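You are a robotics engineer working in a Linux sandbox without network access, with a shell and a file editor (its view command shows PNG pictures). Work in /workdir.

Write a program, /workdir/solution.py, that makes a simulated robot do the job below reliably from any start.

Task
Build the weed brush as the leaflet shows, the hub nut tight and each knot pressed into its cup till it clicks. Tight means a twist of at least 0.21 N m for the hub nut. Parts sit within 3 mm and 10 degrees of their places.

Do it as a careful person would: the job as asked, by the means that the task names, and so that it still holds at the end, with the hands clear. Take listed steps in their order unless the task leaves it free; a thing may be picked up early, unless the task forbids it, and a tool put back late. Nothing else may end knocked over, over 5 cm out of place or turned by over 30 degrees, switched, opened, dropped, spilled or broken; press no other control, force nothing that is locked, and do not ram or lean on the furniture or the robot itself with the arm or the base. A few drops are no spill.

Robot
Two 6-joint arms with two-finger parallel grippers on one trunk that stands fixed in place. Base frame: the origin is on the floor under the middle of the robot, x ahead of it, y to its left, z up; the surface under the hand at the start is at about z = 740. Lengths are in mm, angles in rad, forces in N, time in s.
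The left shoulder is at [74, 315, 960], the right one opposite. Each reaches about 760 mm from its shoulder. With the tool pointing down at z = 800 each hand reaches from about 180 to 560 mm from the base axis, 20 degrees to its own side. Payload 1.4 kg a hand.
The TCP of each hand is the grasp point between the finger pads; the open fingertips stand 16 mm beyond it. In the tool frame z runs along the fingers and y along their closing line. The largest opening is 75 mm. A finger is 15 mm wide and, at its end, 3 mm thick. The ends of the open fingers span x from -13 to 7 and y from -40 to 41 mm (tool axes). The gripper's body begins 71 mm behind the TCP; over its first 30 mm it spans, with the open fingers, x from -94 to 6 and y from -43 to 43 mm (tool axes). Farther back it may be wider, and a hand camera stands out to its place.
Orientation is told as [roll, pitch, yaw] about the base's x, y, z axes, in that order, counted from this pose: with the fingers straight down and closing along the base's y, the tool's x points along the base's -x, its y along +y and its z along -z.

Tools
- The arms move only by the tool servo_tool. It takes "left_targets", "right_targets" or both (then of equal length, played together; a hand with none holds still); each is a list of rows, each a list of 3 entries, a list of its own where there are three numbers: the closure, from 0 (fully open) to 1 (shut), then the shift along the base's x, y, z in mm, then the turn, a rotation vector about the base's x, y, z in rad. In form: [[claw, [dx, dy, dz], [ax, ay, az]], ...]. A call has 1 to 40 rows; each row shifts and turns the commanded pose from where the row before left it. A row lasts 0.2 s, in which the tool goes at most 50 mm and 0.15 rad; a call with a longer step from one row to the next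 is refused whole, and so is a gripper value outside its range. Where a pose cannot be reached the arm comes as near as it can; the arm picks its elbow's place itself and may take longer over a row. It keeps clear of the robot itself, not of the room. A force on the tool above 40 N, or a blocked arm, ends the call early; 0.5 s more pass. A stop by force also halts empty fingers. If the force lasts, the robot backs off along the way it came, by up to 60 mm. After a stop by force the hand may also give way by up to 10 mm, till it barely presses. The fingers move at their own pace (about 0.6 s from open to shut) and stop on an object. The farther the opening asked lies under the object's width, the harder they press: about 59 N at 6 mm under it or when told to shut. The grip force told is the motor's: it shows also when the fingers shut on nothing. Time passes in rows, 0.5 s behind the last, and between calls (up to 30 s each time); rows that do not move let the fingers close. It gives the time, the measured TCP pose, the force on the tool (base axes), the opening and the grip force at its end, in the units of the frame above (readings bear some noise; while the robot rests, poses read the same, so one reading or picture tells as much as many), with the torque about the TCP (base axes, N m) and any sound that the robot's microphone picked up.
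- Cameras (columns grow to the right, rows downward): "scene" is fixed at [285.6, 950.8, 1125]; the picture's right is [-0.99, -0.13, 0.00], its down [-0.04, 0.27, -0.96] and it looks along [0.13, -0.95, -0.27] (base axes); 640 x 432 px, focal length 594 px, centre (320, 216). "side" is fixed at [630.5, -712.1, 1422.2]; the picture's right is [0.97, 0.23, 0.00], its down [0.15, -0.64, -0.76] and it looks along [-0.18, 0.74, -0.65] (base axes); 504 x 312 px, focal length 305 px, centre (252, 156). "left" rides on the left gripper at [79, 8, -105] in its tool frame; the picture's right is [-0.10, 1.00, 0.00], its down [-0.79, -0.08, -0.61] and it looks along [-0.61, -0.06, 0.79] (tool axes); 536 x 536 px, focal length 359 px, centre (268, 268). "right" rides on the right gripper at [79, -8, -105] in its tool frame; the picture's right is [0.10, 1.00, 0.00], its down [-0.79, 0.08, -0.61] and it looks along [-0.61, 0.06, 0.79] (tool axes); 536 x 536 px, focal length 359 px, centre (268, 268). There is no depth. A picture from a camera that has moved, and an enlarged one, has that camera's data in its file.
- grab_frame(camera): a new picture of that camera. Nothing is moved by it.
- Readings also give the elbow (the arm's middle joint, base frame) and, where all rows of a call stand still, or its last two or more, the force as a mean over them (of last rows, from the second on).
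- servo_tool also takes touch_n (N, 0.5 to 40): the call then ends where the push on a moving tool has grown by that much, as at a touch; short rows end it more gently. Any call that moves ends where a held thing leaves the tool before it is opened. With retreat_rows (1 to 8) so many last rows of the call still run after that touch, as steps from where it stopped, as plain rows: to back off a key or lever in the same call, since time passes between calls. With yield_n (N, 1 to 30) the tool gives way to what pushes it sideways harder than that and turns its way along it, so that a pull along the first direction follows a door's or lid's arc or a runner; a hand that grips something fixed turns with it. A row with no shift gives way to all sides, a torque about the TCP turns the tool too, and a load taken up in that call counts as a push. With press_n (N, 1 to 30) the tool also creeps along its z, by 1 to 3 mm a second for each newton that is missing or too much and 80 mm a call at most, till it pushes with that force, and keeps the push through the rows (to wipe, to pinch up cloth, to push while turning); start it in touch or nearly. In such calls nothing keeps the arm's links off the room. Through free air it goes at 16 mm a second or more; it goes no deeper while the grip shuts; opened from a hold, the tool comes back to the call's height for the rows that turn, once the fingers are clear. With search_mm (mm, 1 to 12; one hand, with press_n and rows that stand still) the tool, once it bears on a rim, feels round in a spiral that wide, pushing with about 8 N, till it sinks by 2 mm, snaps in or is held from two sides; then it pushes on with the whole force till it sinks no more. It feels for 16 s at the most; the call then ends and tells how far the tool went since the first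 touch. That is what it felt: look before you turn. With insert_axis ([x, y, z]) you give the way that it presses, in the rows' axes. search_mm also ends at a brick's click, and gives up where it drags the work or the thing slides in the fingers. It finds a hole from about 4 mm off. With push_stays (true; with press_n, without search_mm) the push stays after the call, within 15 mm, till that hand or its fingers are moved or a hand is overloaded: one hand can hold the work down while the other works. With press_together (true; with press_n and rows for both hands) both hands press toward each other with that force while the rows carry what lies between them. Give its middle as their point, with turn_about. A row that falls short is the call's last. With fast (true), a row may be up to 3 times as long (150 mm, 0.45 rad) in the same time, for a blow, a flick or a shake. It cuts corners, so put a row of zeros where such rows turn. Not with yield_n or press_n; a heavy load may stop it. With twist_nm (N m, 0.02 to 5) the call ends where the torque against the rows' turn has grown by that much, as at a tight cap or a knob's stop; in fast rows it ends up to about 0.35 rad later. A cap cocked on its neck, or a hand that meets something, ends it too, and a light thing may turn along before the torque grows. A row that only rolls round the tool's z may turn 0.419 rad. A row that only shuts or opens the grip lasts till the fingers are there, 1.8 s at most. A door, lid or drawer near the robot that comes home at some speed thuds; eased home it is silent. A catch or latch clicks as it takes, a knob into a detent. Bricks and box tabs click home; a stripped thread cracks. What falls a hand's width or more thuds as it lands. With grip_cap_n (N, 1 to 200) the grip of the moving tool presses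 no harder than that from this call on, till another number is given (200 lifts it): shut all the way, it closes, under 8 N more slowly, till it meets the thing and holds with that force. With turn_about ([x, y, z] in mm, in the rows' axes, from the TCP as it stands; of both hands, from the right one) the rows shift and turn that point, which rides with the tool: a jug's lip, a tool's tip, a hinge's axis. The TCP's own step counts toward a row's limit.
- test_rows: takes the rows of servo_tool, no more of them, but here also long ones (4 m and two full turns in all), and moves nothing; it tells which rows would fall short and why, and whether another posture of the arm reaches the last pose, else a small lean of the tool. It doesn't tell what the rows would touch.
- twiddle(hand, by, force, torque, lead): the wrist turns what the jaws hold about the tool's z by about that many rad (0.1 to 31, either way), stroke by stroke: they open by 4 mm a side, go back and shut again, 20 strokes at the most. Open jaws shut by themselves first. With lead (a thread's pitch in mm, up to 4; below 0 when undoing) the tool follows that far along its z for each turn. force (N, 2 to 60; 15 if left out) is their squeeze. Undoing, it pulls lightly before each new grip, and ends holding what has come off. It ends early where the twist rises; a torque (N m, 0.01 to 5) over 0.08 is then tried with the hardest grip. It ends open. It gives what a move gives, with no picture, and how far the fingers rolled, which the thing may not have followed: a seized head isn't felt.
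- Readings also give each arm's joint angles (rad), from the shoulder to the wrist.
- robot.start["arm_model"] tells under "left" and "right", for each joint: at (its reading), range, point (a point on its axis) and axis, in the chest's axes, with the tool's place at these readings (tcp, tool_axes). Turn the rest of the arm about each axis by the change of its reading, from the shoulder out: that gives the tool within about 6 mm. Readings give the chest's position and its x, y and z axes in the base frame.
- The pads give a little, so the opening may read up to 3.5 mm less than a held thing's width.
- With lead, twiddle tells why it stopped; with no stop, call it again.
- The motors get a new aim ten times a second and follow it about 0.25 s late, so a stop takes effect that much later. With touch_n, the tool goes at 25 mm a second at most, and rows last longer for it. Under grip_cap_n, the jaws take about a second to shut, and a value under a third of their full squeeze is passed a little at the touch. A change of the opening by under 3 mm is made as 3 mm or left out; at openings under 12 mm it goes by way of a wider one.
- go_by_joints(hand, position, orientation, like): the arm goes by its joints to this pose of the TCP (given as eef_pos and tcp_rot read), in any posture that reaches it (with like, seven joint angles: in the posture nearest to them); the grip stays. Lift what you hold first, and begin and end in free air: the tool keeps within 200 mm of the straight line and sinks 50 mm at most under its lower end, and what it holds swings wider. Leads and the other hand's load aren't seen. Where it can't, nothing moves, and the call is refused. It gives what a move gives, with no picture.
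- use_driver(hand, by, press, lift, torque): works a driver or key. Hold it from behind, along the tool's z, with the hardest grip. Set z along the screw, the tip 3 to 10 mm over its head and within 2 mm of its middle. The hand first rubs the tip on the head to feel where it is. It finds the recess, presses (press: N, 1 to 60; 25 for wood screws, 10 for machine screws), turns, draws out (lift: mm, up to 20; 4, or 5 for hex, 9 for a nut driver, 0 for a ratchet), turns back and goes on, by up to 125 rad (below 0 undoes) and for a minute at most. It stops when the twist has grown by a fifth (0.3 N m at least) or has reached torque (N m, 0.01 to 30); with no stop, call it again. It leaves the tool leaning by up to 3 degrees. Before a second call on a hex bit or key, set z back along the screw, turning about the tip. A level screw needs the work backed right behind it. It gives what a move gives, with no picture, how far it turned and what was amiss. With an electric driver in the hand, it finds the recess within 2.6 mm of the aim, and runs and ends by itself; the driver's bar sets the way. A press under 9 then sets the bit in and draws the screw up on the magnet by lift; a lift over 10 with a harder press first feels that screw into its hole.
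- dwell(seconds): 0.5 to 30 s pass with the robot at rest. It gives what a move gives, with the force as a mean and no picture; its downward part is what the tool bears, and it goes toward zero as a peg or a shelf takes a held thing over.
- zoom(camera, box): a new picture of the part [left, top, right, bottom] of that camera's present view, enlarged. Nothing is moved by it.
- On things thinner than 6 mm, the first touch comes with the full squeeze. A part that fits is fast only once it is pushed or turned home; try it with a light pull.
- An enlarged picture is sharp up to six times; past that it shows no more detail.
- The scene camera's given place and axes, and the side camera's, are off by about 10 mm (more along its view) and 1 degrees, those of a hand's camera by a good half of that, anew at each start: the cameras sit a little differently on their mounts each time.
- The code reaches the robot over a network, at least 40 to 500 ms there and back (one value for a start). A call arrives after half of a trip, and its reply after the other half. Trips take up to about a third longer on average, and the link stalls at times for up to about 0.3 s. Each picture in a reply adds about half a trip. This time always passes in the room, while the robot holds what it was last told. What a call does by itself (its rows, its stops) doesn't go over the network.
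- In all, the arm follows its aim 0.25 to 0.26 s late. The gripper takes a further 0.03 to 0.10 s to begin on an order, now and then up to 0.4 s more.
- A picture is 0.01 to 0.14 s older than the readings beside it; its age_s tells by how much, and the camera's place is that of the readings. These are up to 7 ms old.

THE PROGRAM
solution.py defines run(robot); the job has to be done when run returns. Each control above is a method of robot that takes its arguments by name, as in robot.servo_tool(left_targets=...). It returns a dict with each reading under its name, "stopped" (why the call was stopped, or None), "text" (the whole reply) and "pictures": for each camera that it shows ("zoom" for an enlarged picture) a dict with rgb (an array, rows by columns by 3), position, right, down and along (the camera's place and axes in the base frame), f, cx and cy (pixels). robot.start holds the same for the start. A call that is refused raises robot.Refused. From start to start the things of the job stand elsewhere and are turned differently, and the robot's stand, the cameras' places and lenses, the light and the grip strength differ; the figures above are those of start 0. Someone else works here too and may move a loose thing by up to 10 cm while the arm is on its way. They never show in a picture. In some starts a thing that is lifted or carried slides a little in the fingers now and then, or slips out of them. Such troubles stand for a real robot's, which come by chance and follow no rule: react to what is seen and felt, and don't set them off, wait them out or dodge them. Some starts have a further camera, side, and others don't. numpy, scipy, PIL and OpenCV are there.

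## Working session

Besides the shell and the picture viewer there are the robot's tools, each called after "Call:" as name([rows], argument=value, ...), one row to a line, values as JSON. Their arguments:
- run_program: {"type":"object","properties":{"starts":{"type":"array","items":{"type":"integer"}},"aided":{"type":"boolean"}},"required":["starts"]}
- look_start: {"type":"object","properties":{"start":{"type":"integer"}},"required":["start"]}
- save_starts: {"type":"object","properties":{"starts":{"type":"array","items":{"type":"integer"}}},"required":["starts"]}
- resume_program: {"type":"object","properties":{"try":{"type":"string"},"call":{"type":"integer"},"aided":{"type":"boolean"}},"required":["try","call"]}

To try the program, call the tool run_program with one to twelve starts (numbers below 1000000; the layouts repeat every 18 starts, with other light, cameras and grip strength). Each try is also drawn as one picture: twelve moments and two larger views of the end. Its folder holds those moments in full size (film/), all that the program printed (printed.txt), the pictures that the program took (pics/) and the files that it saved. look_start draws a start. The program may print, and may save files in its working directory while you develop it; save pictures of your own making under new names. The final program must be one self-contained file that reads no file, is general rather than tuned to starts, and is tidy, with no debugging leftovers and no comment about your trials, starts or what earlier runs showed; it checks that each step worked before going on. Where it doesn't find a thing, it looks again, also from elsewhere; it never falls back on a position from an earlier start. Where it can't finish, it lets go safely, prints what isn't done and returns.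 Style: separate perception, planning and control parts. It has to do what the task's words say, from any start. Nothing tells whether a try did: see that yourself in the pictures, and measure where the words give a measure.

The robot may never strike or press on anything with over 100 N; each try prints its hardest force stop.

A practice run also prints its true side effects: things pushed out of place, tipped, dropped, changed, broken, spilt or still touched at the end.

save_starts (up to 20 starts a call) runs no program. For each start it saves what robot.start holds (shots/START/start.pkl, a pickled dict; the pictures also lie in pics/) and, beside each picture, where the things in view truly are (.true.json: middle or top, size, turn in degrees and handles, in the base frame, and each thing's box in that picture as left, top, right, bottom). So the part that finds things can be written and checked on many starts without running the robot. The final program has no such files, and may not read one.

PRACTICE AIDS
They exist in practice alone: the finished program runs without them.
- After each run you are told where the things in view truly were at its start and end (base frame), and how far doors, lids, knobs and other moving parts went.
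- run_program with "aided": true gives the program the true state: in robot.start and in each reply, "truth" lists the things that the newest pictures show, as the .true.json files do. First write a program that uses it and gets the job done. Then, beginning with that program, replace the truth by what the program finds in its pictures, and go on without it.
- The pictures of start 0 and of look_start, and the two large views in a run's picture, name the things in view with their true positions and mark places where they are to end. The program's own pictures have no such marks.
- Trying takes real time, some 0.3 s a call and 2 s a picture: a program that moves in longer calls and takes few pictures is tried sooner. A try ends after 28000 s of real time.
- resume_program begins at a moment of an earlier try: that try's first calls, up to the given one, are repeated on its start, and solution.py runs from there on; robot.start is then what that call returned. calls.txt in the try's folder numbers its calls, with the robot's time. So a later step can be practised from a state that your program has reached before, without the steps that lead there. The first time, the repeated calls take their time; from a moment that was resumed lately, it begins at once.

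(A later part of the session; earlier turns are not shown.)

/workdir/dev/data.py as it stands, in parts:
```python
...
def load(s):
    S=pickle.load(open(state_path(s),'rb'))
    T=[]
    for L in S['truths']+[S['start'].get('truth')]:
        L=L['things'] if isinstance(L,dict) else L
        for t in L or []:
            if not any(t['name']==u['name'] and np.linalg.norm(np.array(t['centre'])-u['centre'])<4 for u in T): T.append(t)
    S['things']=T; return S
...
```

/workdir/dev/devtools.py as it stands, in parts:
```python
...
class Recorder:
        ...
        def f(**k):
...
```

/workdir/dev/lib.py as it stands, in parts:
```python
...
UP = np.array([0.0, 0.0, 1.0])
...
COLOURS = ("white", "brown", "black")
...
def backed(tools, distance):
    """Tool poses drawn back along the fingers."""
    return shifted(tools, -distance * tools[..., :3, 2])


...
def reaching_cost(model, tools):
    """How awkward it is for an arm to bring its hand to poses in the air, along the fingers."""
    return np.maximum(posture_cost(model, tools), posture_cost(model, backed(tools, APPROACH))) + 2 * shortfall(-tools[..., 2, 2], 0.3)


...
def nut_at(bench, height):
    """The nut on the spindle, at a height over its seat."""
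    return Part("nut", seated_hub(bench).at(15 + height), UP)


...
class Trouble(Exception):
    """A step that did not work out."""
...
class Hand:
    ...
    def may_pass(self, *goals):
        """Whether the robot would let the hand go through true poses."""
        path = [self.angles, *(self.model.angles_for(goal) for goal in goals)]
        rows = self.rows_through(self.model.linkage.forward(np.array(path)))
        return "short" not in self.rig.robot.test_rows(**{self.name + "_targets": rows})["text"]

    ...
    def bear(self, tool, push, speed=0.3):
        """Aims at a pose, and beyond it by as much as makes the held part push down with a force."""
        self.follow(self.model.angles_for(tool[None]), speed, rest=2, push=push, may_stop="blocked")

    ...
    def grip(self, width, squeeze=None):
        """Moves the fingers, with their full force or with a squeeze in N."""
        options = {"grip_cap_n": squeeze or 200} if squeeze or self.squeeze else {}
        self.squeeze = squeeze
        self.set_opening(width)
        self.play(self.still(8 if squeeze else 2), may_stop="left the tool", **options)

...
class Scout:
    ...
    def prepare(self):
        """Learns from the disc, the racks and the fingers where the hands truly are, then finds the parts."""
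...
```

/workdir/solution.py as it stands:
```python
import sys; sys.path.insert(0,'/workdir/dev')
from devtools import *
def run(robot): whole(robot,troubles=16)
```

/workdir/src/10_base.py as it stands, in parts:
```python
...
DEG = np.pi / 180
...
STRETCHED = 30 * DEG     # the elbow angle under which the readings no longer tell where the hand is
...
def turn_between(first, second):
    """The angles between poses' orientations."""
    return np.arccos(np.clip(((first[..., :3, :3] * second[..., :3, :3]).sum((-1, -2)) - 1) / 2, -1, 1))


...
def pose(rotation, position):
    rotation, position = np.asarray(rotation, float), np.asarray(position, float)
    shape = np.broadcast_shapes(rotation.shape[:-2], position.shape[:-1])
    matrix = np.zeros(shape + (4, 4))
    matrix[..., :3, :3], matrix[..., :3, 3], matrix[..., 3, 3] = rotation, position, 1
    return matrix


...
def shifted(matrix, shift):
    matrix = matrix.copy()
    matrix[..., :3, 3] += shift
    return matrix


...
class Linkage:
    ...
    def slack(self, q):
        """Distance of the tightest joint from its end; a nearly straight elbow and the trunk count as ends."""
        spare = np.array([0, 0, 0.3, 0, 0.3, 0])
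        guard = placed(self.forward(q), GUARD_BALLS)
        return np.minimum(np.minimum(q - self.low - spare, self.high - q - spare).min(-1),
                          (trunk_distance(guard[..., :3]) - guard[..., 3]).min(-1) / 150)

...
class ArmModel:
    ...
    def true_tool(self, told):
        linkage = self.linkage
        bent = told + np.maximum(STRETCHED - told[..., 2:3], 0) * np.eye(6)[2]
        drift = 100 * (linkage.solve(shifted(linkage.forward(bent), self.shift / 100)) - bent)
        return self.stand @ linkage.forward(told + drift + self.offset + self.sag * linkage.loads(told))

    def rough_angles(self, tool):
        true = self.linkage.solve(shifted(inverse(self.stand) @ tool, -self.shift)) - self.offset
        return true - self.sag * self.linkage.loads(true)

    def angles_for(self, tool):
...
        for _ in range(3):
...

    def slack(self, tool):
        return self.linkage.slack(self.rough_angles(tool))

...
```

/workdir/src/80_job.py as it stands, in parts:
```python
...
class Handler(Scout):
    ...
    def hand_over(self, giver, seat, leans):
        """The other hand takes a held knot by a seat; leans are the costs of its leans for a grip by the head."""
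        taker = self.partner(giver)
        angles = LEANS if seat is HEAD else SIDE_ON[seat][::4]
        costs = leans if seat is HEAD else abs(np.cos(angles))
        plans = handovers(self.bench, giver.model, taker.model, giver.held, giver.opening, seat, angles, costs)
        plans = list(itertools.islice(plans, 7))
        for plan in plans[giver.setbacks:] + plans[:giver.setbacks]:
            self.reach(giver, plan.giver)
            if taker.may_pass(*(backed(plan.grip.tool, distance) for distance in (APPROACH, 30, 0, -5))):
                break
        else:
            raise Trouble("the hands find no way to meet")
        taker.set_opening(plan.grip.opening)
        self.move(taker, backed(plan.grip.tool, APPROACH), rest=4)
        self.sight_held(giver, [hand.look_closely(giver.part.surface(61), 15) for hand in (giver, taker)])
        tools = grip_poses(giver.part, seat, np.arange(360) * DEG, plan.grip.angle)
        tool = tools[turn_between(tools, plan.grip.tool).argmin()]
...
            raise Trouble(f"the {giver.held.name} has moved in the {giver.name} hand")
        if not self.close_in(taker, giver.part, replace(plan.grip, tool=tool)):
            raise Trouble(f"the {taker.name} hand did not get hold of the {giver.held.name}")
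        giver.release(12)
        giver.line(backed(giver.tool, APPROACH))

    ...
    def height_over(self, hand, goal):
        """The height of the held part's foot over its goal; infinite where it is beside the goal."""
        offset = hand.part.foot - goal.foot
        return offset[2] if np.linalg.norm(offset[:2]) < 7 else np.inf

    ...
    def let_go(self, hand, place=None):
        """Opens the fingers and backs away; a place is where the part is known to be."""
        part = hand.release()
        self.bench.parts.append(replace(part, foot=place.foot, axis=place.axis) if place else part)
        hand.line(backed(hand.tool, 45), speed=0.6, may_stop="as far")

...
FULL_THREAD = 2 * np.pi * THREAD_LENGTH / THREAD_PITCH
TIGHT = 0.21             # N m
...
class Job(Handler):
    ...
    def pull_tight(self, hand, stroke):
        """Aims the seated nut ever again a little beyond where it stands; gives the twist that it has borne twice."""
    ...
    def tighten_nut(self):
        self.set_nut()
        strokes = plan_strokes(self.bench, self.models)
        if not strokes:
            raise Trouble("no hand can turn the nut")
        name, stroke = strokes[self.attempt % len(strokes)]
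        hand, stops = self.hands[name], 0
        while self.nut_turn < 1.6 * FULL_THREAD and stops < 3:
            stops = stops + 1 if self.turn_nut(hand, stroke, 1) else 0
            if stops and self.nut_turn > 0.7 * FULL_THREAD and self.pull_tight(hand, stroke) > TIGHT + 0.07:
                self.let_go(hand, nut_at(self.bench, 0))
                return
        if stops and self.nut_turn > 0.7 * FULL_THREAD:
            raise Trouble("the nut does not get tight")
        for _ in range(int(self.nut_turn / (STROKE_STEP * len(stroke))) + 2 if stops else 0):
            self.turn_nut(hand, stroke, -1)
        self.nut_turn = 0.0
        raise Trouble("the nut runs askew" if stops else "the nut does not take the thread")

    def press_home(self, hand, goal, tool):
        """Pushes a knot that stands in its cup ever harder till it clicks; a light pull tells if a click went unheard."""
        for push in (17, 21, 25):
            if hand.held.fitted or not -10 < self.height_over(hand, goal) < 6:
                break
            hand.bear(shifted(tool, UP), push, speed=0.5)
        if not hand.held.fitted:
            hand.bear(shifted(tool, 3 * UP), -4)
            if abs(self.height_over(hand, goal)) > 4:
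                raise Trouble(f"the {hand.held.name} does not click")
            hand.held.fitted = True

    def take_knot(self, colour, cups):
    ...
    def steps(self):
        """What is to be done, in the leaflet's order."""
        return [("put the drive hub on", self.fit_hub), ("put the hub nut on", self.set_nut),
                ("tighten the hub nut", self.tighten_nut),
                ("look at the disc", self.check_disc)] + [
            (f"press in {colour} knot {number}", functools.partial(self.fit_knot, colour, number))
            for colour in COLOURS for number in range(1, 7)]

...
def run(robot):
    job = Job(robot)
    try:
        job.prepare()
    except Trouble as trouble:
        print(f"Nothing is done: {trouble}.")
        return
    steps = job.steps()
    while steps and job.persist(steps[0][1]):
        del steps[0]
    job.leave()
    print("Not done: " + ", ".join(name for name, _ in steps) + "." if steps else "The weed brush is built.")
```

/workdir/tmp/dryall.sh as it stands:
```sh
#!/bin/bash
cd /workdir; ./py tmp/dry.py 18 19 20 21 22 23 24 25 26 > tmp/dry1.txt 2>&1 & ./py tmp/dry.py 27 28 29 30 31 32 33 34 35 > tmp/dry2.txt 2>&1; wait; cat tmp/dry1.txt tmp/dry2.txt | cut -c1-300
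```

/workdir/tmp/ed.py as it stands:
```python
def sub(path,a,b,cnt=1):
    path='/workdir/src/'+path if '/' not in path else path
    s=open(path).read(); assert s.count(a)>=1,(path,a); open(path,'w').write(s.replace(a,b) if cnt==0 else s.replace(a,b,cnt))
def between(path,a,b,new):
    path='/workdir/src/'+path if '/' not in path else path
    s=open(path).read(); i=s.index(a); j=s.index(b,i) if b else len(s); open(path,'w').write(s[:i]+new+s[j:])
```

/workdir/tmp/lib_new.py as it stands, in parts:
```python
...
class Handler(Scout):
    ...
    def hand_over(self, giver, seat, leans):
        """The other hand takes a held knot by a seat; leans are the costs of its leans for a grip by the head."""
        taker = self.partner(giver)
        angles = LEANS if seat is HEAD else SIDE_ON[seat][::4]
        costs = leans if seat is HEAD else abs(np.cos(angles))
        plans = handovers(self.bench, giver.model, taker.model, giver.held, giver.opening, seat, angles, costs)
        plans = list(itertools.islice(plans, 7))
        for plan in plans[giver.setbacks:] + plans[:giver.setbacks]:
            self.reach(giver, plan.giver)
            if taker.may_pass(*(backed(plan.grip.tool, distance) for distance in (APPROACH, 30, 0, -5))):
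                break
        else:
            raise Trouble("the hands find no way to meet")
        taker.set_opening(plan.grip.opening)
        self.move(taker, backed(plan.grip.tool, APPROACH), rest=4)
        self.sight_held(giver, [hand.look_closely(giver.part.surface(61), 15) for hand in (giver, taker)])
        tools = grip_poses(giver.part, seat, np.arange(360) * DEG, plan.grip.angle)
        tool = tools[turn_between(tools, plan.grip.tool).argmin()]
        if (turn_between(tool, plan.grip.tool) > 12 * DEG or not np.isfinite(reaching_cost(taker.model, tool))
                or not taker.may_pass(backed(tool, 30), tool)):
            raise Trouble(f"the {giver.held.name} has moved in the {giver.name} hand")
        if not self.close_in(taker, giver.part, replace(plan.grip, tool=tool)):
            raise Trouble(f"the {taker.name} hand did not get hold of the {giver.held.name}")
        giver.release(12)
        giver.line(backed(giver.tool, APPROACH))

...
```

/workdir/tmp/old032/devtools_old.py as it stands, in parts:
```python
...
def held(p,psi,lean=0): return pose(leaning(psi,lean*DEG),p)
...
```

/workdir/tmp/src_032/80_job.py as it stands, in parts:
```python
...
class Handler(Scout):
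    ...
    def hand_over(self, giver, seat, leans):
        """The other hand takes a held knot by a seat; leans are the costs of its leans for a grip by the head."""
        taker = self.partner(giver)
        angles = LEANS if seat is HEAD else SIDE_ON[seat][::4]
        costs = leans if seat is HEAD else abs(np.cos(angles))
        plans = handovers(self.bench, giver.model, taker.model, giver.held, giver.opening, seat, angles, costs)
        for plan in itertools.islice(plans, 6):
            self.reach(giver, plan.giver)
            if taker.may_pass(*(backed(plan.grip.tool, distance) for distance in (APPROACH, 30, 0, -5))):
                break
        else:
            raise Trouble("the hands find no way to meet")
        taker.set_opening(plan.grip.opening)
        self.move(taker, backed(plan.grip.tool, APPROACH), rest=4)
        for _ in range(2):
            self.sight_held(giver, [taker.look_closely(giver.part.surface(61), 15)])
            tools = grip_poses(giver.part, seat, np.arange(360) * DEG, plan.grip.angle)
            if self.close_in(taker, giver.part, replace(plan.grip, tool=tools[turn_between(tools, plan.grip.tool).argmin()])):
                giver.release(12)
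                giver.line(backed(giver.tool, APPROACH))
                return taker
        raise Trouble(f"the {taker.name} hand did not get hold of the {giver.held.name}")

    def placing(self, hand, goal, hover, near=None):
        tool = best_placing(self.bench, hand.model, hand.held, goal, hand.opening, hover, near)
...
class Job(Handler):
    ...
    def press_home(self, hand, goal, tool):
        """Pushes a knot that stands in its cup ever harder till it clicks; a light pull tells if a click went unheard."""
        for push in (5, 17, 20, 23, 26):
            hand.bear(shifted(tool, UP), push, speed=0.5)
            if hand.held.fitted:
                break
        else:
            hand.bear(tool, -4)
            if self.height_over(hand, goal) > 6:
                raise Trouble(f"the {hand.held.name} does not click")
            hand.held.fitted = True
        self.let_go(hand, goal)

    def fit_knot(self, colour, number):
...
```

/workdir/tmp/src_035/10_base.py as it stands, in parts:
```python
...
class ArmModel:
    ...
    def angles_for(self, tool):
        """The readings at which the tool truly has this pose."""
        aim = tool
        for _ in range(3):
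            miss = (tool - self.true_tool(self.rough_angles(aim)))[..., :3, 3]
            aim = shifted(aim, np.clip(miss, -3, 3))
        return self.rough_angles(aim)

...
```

```bash
cd /workdir && cat > tmp/p.py <<'E'
import sys; sys.path.insert(0,'tmp')
from ed import *
between('src/10_base.py','''        """The readings at which the tool truly has this pose."""''','''    def slack(self, tool):''','''        """The readings at which the tool truly has this pose, or comes nearest to it without stretching the arm."""
        aim, angles = tool, self.rough_angles(tool)
        for _ in range(3):
            aim = shifted(aim, np.clip((tool - self.true_tool(angles))[..., :3, 3], -3, 3))
            better = self.rough_angles(aim)
            angles = np.where(better[..., 2:3] > STRETCHED + 4 * DEG, better, angles)
        return angles

''')
sub('src/80_job.py','''        if (turn_between(tool, plan.grip.tool) > 12 * DEG or not np.isfinite(reaching_cost(taker.model, tool))
                or not taker.may_pass(backed(tool, 30), tool)):
''','''        harder = reaching_cost(taker.model, tool) - reaching_cost(taker.model, plan.grip.tool)
        if turn_between(tool, plan.grip.tool) > 12 * DEG or harder > 2.5 or not taker.may_pass(backed(tool, 30), tool):
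''')
E
cat tmp/ed.py; python3 tmp/p.py && python3 build.py && sed -n '/def true_tool/,/def heading_to/p' src/10_base.py
cat > tmp/e7.py <<'E'
import sys; sys.path.insert(0,'dev')
from devtools import *
for d in sorted(glob.glob('runs/03[35]_start*')):
    job=pickle.load(open(sorted(glob.glob(d+'/job_*.pkl'),key=lambda f:int(f.split('_')[-1][:-4]))[0],'rb'))
    print(d[5:],*[f"{m.shift.round()} J4 {m.offset[3]/DEG:.1f}" for m in job.models.values()])
E
./py tmp/e7.py
```

```text
def sub(path,a,b,cnt=1):
    path='/workdir/src/'+path if '/' not in path else path
    s=open(path).read(); assert s.count(a)>=1,(path,a); open(path,'w').write(s.replace(a,b) if cnt==0 else s.replace(a,b,cnt))
def between(path,a,b,new):
    path='/workdir/src/'+path if '/' not in path else path
    s=open(path).read(); i=s.index(a); j=s.index(b,i) if b else len(s); open(path,'w').write(s[:i]+new+s[j:])
    def true_tool(self, told):
        linkage = self.linkage
        bent = told + np.maximum(STRETCHED - told[..., 2:3], 0) * np.eye(6)[2]
        drift = 100 * (linkage.solve(shifted(linkage.forward(bent), self.shift / 100)) - bent)
        return self.stand @ linkage.forward(told + drift + self.offset + self.sag * linkage.loads(told))

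    def rough_angles(self, tool):
        true = self.linkage.solve(shifted(inverse(self.stand) @ tool, -self.shift)) - self.offset
        return true - self.sag * self.linkage.loads(true)

    def angles_for(self, tool):
        """The readings at which the tool truly has this pose, or comes nearest to it without stretching the arm."""
        aim, angles = tool, self.rough_angles(tool)
        for _ in range(3):
            aim = shifted(aim, np.clip((tool - self.true_tool(angles))[..., :3, 3], -3, 3))
            better = self.rough_angles(aim)
            angles = np.where(better[..., 2:3] > STRETCHED + 4 * DEG, better, angles)
        return angles

    def slack(self, tool):
        return self.linkage.slack(self.rough_angles(tool))

    def heading_to(self, point):
033_start101 [-14.   3.   0.] J4 -3.2 [12.  3. -1.] J4 2.6
033_start102 [-11.  -4.   0.] J4 -2.6 [ 1.  2. -1.] J4 0.2
033_start103 [-4. -1. -1.] J4 -1.0 [-6.  1.  1.] J4 -1.9
033_start104 [ 1. -5. -4.] J4 0.8 [-5.  2. -0.] J4 -1.2
033_start105 [-6. -3.  0.] J4 -1.4 [15. -1. -2.] J4 3.7
033_start106 [-21.  -4.   4.] J4 -4.7 [ 9.  3. -3.] J4 2.1
033_start107 [12. -1. -3.] J4 2.9 [16.  4. -4.] J4 3.7
033_start95 [14.  2. -2.] J4 3.1 [-6. -2.  0.] J4 -1.0
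033_start97 [ 2. -1. -1.] J4 0.4 [-2.  0. -0.] J4 -0.5
033_start98 [-10.  -1.   0.] J4 -2.2 [ 8.  2. -3.] J4 1.9
035_start108 [ 6.  2. -2.] J4 1.3 [ 2.  4. -4.] J4 1.5
035_start109 [17.  6. -8.] J4 4.5 [12. -1. -2.] J4 2.6
035_start110 [-8. -1.  1.] J4 -2.2 [-7.  2.  1.] J4 -1.6
035_start111 [-15.  -1.   2.] J4 -4.0 [-4.  1. -1.] J4 -0.7
035_start112 [ 5.  2. -1.] J4 0.9 [-1.  1. -1.] J4 0.2
035_start114 [ 1.  4. -3.] J4 0.5 [14.  2. -6.] J4 4.3
035_start117 [-2. -3. -1.] J4 -0.2 [ 7. -1. -4.] J4 2.1
035_start118 [-10.   0.   0.] J4 -2.0 [ 3.  4. -2.] J4 1.0
035_start119 [-13.   3.   1.] J4 -3.1 [13.  3. -2.] J4 2.8
035_start232 [-20.  -2.   3.] J4 -4.7 [ 8.  2. -3.] J4 2.1
```

```bash
cd /workdir && sed -n '300,304p' runs/035_start108/calls.txt | cut -c1-250; grep -c snap runs/035_start108/calls.txt; cat build.py; cat > tmp/p.py <<'E'
import sys; sys.path.insert(0,'tmp')
from ed import *
sub('src/80_job.py','''            if stops and self.nut_turn > 0.7 * FULL_THREAD and self.pull_tight(hand, stroke) > TIGHT + 0.07:
                self.let_go(hand, nut_at(self.bench, 0))
''','''            twist = self.pull_tight(hand, stroke) if stops and self.nut_turn > 0.7 * FULL_THREAD else 0.0
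            if twist > TIGHT + 0.07:
                print(f"The hub nut has borne a twist of {twist:.2f} N m.")
                self.let_go(hand, nut_at(self.bench, 0))
''')
sub('src/80_job.py','''        if not hand.held.fitted:
            hand.bear(shifted(tool, 3 * UP), -4)
            if abs(self.height_over(hand, goal)) > 4:
                raise Trouble(f"the {hand.held.name} does not click")
            hand.held.fitted = True
''','''        if hand.held.fitted:
            print(f"A {hand.held.name} has clicked home.")
            return
        hand.bear(shifted(tool, 3 * UP), -4)
        if abs(self.height_over(hand, goal)) > 4:
            raise Trouble(f"the {hand.held.name} does not click")
        hand.held.fitted = True
        print(f"A {hand.held.name} holds in its cup, though no click was heard.")
''')
between('src/80_job.py','''    try:
        job.prepare()''','''    steps = job.steps()
    while''','''    for _ in range(2):
        try:
            job.prepare()
            break
        except Trouble as trouble:
            print(f"Trouble: {trouble}.")
    else:
        print("Nothing is done: the robot could not get its bearings.")
        return
''')
E
python3 tmp/p.py && python3 build.py && tail -22 src/80_job.py && timeout 560 tmp/dryall.sh
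```

```text
300 759.8 s servo_tool
301 762.5 s servo_tool
302 764.1 s servo_tool
303 765.9 s servo_tool
304 770.0 s servo_tool
0
import glob,sys
txt=''.join(open(f).read() for f in sorted(glob.glob('/workdir/src/*.py')))
open('/workdir/dev/lib.py','w').write(txt)
if len(sys.argv)>1 and sys.argv[1]=='final': open('/workdir/solution.py','w').write(txt)
            try:
                action()
            except Trouble as trouble:
                print(f"Trouble: {trouble}.")


def run(robot):
    job = Job(robot)
    for _ in range(2):
        try:
            job.prepare()
            break
        except Trouble as trouble:
            print(f"Trouble: {trouble}.")
    else:
        print("Nothing is done: the robot could not get its bearings.")
        return
    steps = job.steps()
    while steps and job.persist(steps[0][1]):
        del steps[0]
    job.leave()
    print("Not done: " + ", ".join(name for name, _ in steps) + "." if steps else "The weed brush is built.")
The hub nut has borne a twist of 0.40 N m.
A white knot has clicked home.
A white knot has clicked home.
A white knot has clicked home.
A white knot has clicked home.
A white knot has clicked home.
A white knot has clicked home.
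A brown knot has clicked home.
A brown knot has clicked home.
A brown knot has clicked home.
A brown knot has clicked home.
A brown knot has clicked home.
A brown knot has clicked home.
A black knot has clicked home.
A black knot has clicked home.
A black knot has clicked home.
A black knot has clicked home.
A black knot has clicked home.
A black knot has clicked home.
18 pass [1.1 2.3 2.5] x [-40. -40.] sim 1185 calls 496 cpu 35 left [[], [], []] []
The hub nut has borne a twist of 0.40 N m.
A white knot has clicked home.
A white knot has clicked home.
A white knot has clicked home.
A white knot has clicked home.
A white knot has clicked home.
A white knot has clicked home.
A brown knot has clicked home.
A brown knot has clicked home.
A brown knot has clicked home.
A brown knot has clicked home.
A brown knot has clicked home.
A brown knot has clicked home.
A black knot has clicked home.
A black knot has clicked home.
A black knot has clicked home.
A black knot has clicked home.
A black knot has clicked home.
A black knot has clicked home.
19 pass [1.1 1.3 2.1] x [-40. -40.] sim 1151 calls 470 cpu 37 left [[], [], []] []
The hub nut has borne a twist of 0.40 N m.
A white knot has clicked home.
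A white knot has clicked home.
A white knot has clicked home.
A white knot has clicked home.
A white knot has clicked home.
A white knot has clicked home.
A brown knot has clicked home.
A brown knot has clicked home.
A brown knot has clicked home.
A brown knot has clicked home.
A brown knot has clicked home.
A brown knot has clicked home.
A black knot has clicked home.
A black knot has clicked home.
A black knot has clicked home.
A black knot has clicked home.
A black knot has clicked home.
A black knot has clicked home.
20 pass [1.  1.5 2.4] x [-40. -15.] sim 1229 calls 503 cpu 42 left [[], [], []] []
The hub nut has borne a twist of 0.40 N m.
A white knot has clicked home.
A white knot has clicked home.
A white knot has clicked home.
A white knot has clicked home.
A white knot has clicked home.
A white knot has clicked home.
A brown knot has clicked home.
A brown knot has clicked home.
A brown knot has clicked home.
A brown knot has clicked home.
A brown knot has clicked home.
A brown knot has clicked home.
A black knot has clicked home.
A black knot has clicked home.
A black knot has clicked home.
A black knot has clicked home.
A black knot has clicked home.
A black knot has clicked home.
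21 pass [1.4 2.3 3.5] x [-40. -40.] sim 1225 calls 510 cpu 35 left [[], [], []] []
The hub nut has borne a twist of 0.40 N m.
A white knot has clicked home.
A white knot has clicked home.
A white knot has clicked home.
A white knot has clicked home.
A white knot has clicked home.
A white knot has clicked home.
A brown knot has clicked home.
A brown knot has clicked home.
A brown knot has clicked home.
A brown knot has clicked home.
A brown knot has clicked home.
A brown knot has clicked home.
A black knot has clicked home.
A black knot has clicked home.
A black knot has clicked home.
A black knot has clicked home.
A black knot has clicked home.
A black knot has clicked home.
22 pass [1.  1.9 3.1] x [-40.  10.] sim 1257 calls 503 cpu 48 left [[], [], []] []
The hub nut has borne a twist of 0.40 N m.
A white knot has clicked home.
A white knot has clicked home.
A white knot has clicked home.
A white knot has clicked home.
A white knot has clicked home.
A white knot has clicked home.
A brown knot has clicked home.
A brown knot has clicked home.
A brown knot has clicked home.
A brown knot has clicked home.
A brown knot has clicked home.
A brown knot has clicked home.
A black knot has clicked home.
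A black knot has clicked home.
A black knot has clicked home.
A black knot has clicked home.
A black knot has clicked home.
A black knot has clicked home.
23 pass [1.  1.3 3.6] x [-40. -40.] sim 1230 calls 505 cpu 45 left [[], [], []] []
The hub nut has borne a twist of 0.40 N m.
A white knot has clicked home.
A white knot has clicked home.
A white knot has clicked home.
A white knot has clicked home.
A white knot has clicked home.
A white knot has clicked home.
A brown knot has clicked home.
A brown knot has clicked home.
A brown knot has clicked home.
A brown knot has clicked home.
A brown knot has clicked home.
A brown knot has clicked home.
A black knot has clicked home.
A black knot has clicked home.
A black knot has clicked home.
A black knot has clicked home.
A black knot has clicked home.
A black knot has clicked home.
24 pass [1.2 2.9 3.2] x [-40.  10.] sim 1217 calls 496 cpu 45 left [[], [], []] []
The hub nut has borne a twist of 0.40 N m.
A white knot has clicked home.
A white knot has clicked home.
A white knot has clicked home.
A white knot has clicked home.
A white knot has clicked home.
A white knot has clicked home.
A brown knot has clicked home.
A brown knot has clicked home.
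A brown knot has clicked home.
A brown knot has clicked home.
A brown knot has clicked home.
A brown knot has clicked home.
A black knot has clicked home.
A black knot has clicked home.
A black knot has clicked home.
A black knot has clicked home.
A black knot has clicked home.
A black knot has clicked home.
25 pass [1.5 2.6 3.1] x [-40. -40.] sim 1222 calls 515 cpu 42 left [[], [], []] []
The hub nut has borne a twist of 0.40 N m.
A white knot has clicked home.
A white knot has clicked home.
A white knot has clicked home.
A white knot has clicked home.
A white knot has clicked home.
A brown knot has clicked home.
A brown knot has clicked home.
A brown knot has clicked home.
A brown knot has clicked home.
A brown knot has clicked home.
A brown knot has clicked home.
A black knot has clicked home.
A black knot has clicked home.
A black knot has clicked home.
A black knot has clicked home.
A black knot has clicked home.
A black knot has clicked home.
26 pass [1.1 2.3 2.3] x [-40.  10.] sim 1235 calls 500 cpu 48 left [[3], [], []] []
The hub nut has borne a twist of 0.40 N m.
A white knot has clicked home.
A white knot has clicked home.
A white knot has clicked home.
A white knot has clicked home.
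A white knot has clicked home.
A white knot has clicked home.
A brown knot has clicked home.
A brown knot has clicked home.
A brown knot has clicked home.
A brown knot has clicked home.
A brown knot has clicked home.
A brown knot has clicked home.
A black knot has clicked home.
A black knot has clicked home.
A black knot has clicked home.
A black knot has clicked home.
A black knot has clicked home.
A black knot has clicked home.
27 pass [1.1 2.3 3.2] x [-40. -40.] sim 1251 calls 526 cpu 46 left [[], [], []] []
The hub nut has borne a twist of 0.40 N m.
A white knot has clicked home.
A white knot has clicked home.
A white knot has clicked home.
A white knot has clicked home.
A white knot has clicked home.
A white knot has clicked home.
A brown knot has clicked home.
A brown knot has clicked home.
A brown knot has clicked home.
A brown knot has clicked home.
A brown knot has clicked home.
A brown knot has clicked home.
A black knot has clicked home.
A black knot has clicked home.
A black knot has clicked home.
A black knot has clicked home.
A black knot has clicked home.
A black knot has clicked home.
28 pass [1.5 3.2 7.8] x [-40. -40.] sim 1284 calls 539 cpu 31 left [[], [], []] []
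The hub nut has borne a twist of 0.40 N m.
A white knot has clicked home.
A white knot has clicked home.
A white knot has clicked home.
A white knot has clicked home.
A white knot has clicked home.
A white knot has clicked home.
A brown knot has clicked home.
A brown knot has clicked home.
A brown knot has clicked home.
A brown knot has clicked home.
A brown knot has clicked home.
A brown knot has clicked home.
A black knot has clicked home.
A black knot has clicked home.
A black knot has clicked home.
A black knot has clicked home.
A black knot has clicked home.
A black knot has clicked home.
29 pass [0.9 1.3 1.4] x [-40.  10.] sim 1142 calls 469 cpu 37 left [[], [], []] []
The hub nut has borne a twist of 0.40 N m.
A white knot has clicked home.
A white knot has clicked home.
A white knot has clicked home.
A white knot has clicked home.
A white knot has clicked home.
A white knot has clicked home.
A brown knot has clicked home.
A brown knot has clicked home.
A brown knot has clicked home.
A brown knot has clicked home.
A brown knot has clicked home.
A brown knot has clicked home.
A black knot has clicked home.
A black knot has clicked home.
A black knot has clicked home.
A black knot has clicked home.
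A black knot has clicked home.
A black knot has clicked home.
30 pass [1.4 2.5 4.7] x [-40. -40.] sim 1272 calls 536 cpu 46 left [[], [], []] []
The hub nut has borne a twist of 0.40 N m.
A white knot has clicked home.
A white knot has clicked home.
A white knot has clicked home.
A white knot has clicked home.
A white knot has clicked home.
A white knot has clicked home.
A brown knot has clicked home.
A brown knot has clicked home.
A brown knot has clicked home.
A brown knot has clicked home.
A brown knot has clicked home.
A brown knot has clicked home.
A black knot has clicked home.
A black knot has clicked home.
A black knot has clicked home.
A black knot has clicked home.
A black knot has clicked home.
A black knot has clicked home.
31 pass [1.3 2.4 2.6] x [-40. -40.] sim 1255 calls 526 cpu 40 left [[], [], []] []
The hub nut has borne a twist of 0.40 N m.
A white knot has clicked home.
A white knot has clicked home.
A white knot has clicked home.
A white knot has clicked home.
A white knot has clicked home.
A white knot has clicked home.
A brown knot has clicked home.
A brown knot has clicked home.
A brown knot has clicked home.
A brown knot has clicked home.
A brown knot has clicked home.
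A brown knot has clicked home.
A black knot has clicked home.
A black knot has clicked home.
A black knot has clicked home.
A black knot has clicked home.
A black knot has clicked home.
A black knot has clicked home.
32 pass [1.2 2.6 2.9] x [-40. -40.] sim 1157 calls 476 cpu 40 left [[], [], []] []
The hub nut has borne a twist of 0.40 N m.
A white knot has clicked home.
A white knot has clicked home.
A white knot has clicked home.
A white knot has clicked home.
A white knot has clicked home.
A white knot has clicked home.
A brown knot has clicked home.
A brown knot has clicked home.
A brown knot has clicked home.
A brown knot has clicked home.
A brown knot has clicked home.
A brown knot has clicked home.
A black knot has clicked home.
A black knot has clicked home.
A black knot has clicked home.
A black knot has clicked home.
A black knot has clicked home.
A black knot has clicked home.
33 pass [1.  2.4 4.8] x [-40.  10.] sim 1248 calls 506 cpu 45 left [[], [], []] []
  LAY hub
The hub nut has borne a twist of 0.40 N m.
A white knot has clicked home.
A white knot has clicked home.
A white knot has clicked home.
A white knot has clicked home.
A white knot has clicked home.
A white knot has clicked home.
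A brown knot has clicked home.
A brown knot has clicked home.
A brown knot has clicked home.
A brown knot has clicked home.
A brown knot has clicked home.
A brown knot has clicked home.
A black knot has clicked home.
A black knot has clicked home.
A black knot has clicked home.
A black knot has clicked home.
A black knot has clicked home.
A black knot has clicked home.
34 pass [1.5 3.  4.3] x [-40.  10.] sim 1272 calls 535 cpu 26 left [[], [], []] []
The hub nut has borne a twist of 0.40 N m.
A white knot has clicked home.
A white knot has clicked home.
A white knot has clicked home.
A white knot has clicked home.
A white knot has clicked home.
A white knot has clicked home.
A brown knot has clicked home.
A brown knot has clicked home.
A brown knot has clicked home.
A brown knot has clicked home.
A brown knot has clicked home.
A brown knot has clicked home.
A black knot has clicked home.
A black knot has clicked home.
A black knot has clicked home.
A black knot has clicked home.
A black knot has clicked home.
A black knot has clicked home.
35 pass [1.  3.1 4.7] x [-40.  10.] sim 1183 calls 477 cpu 39 left [[], [], []] []
```

```bash
cd /workdir && ./py -c "
import sys; sys.path.insert(0,'dev')
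from devtools import *
b=pickle.load(open('tmp/bench26.pkl','rb')); b=b[0] if isinstance(b,(tuple,list)) else b['bench'] if isinstance(b,dict) else b
print([(c,sum(p.colour==c for p in b.parts)) for c in COLOURS])"; python3 build.py final && wc solution.py && ./py -m pyflakes solution.py 2>&1 | head; grep -n -E "open\(|pickle|truth|/workdir" solution.py | head; rm -rf tmp/src_036; cp -r src tmp/src_036; cp solution.py tmp/solution_036.py
```

```text
  2916  17669 143824 solution.py
python3.13: No module named pyflakesTraceback (most recent call last):
  File "<string>", line 5, in <module>
    print([(c,sum(p.colour==c for p in b.parts)) for c in COLOURS])
                                       ^^^^^^^
AttributeError: 'dict' object has no attribute 'parts'
```

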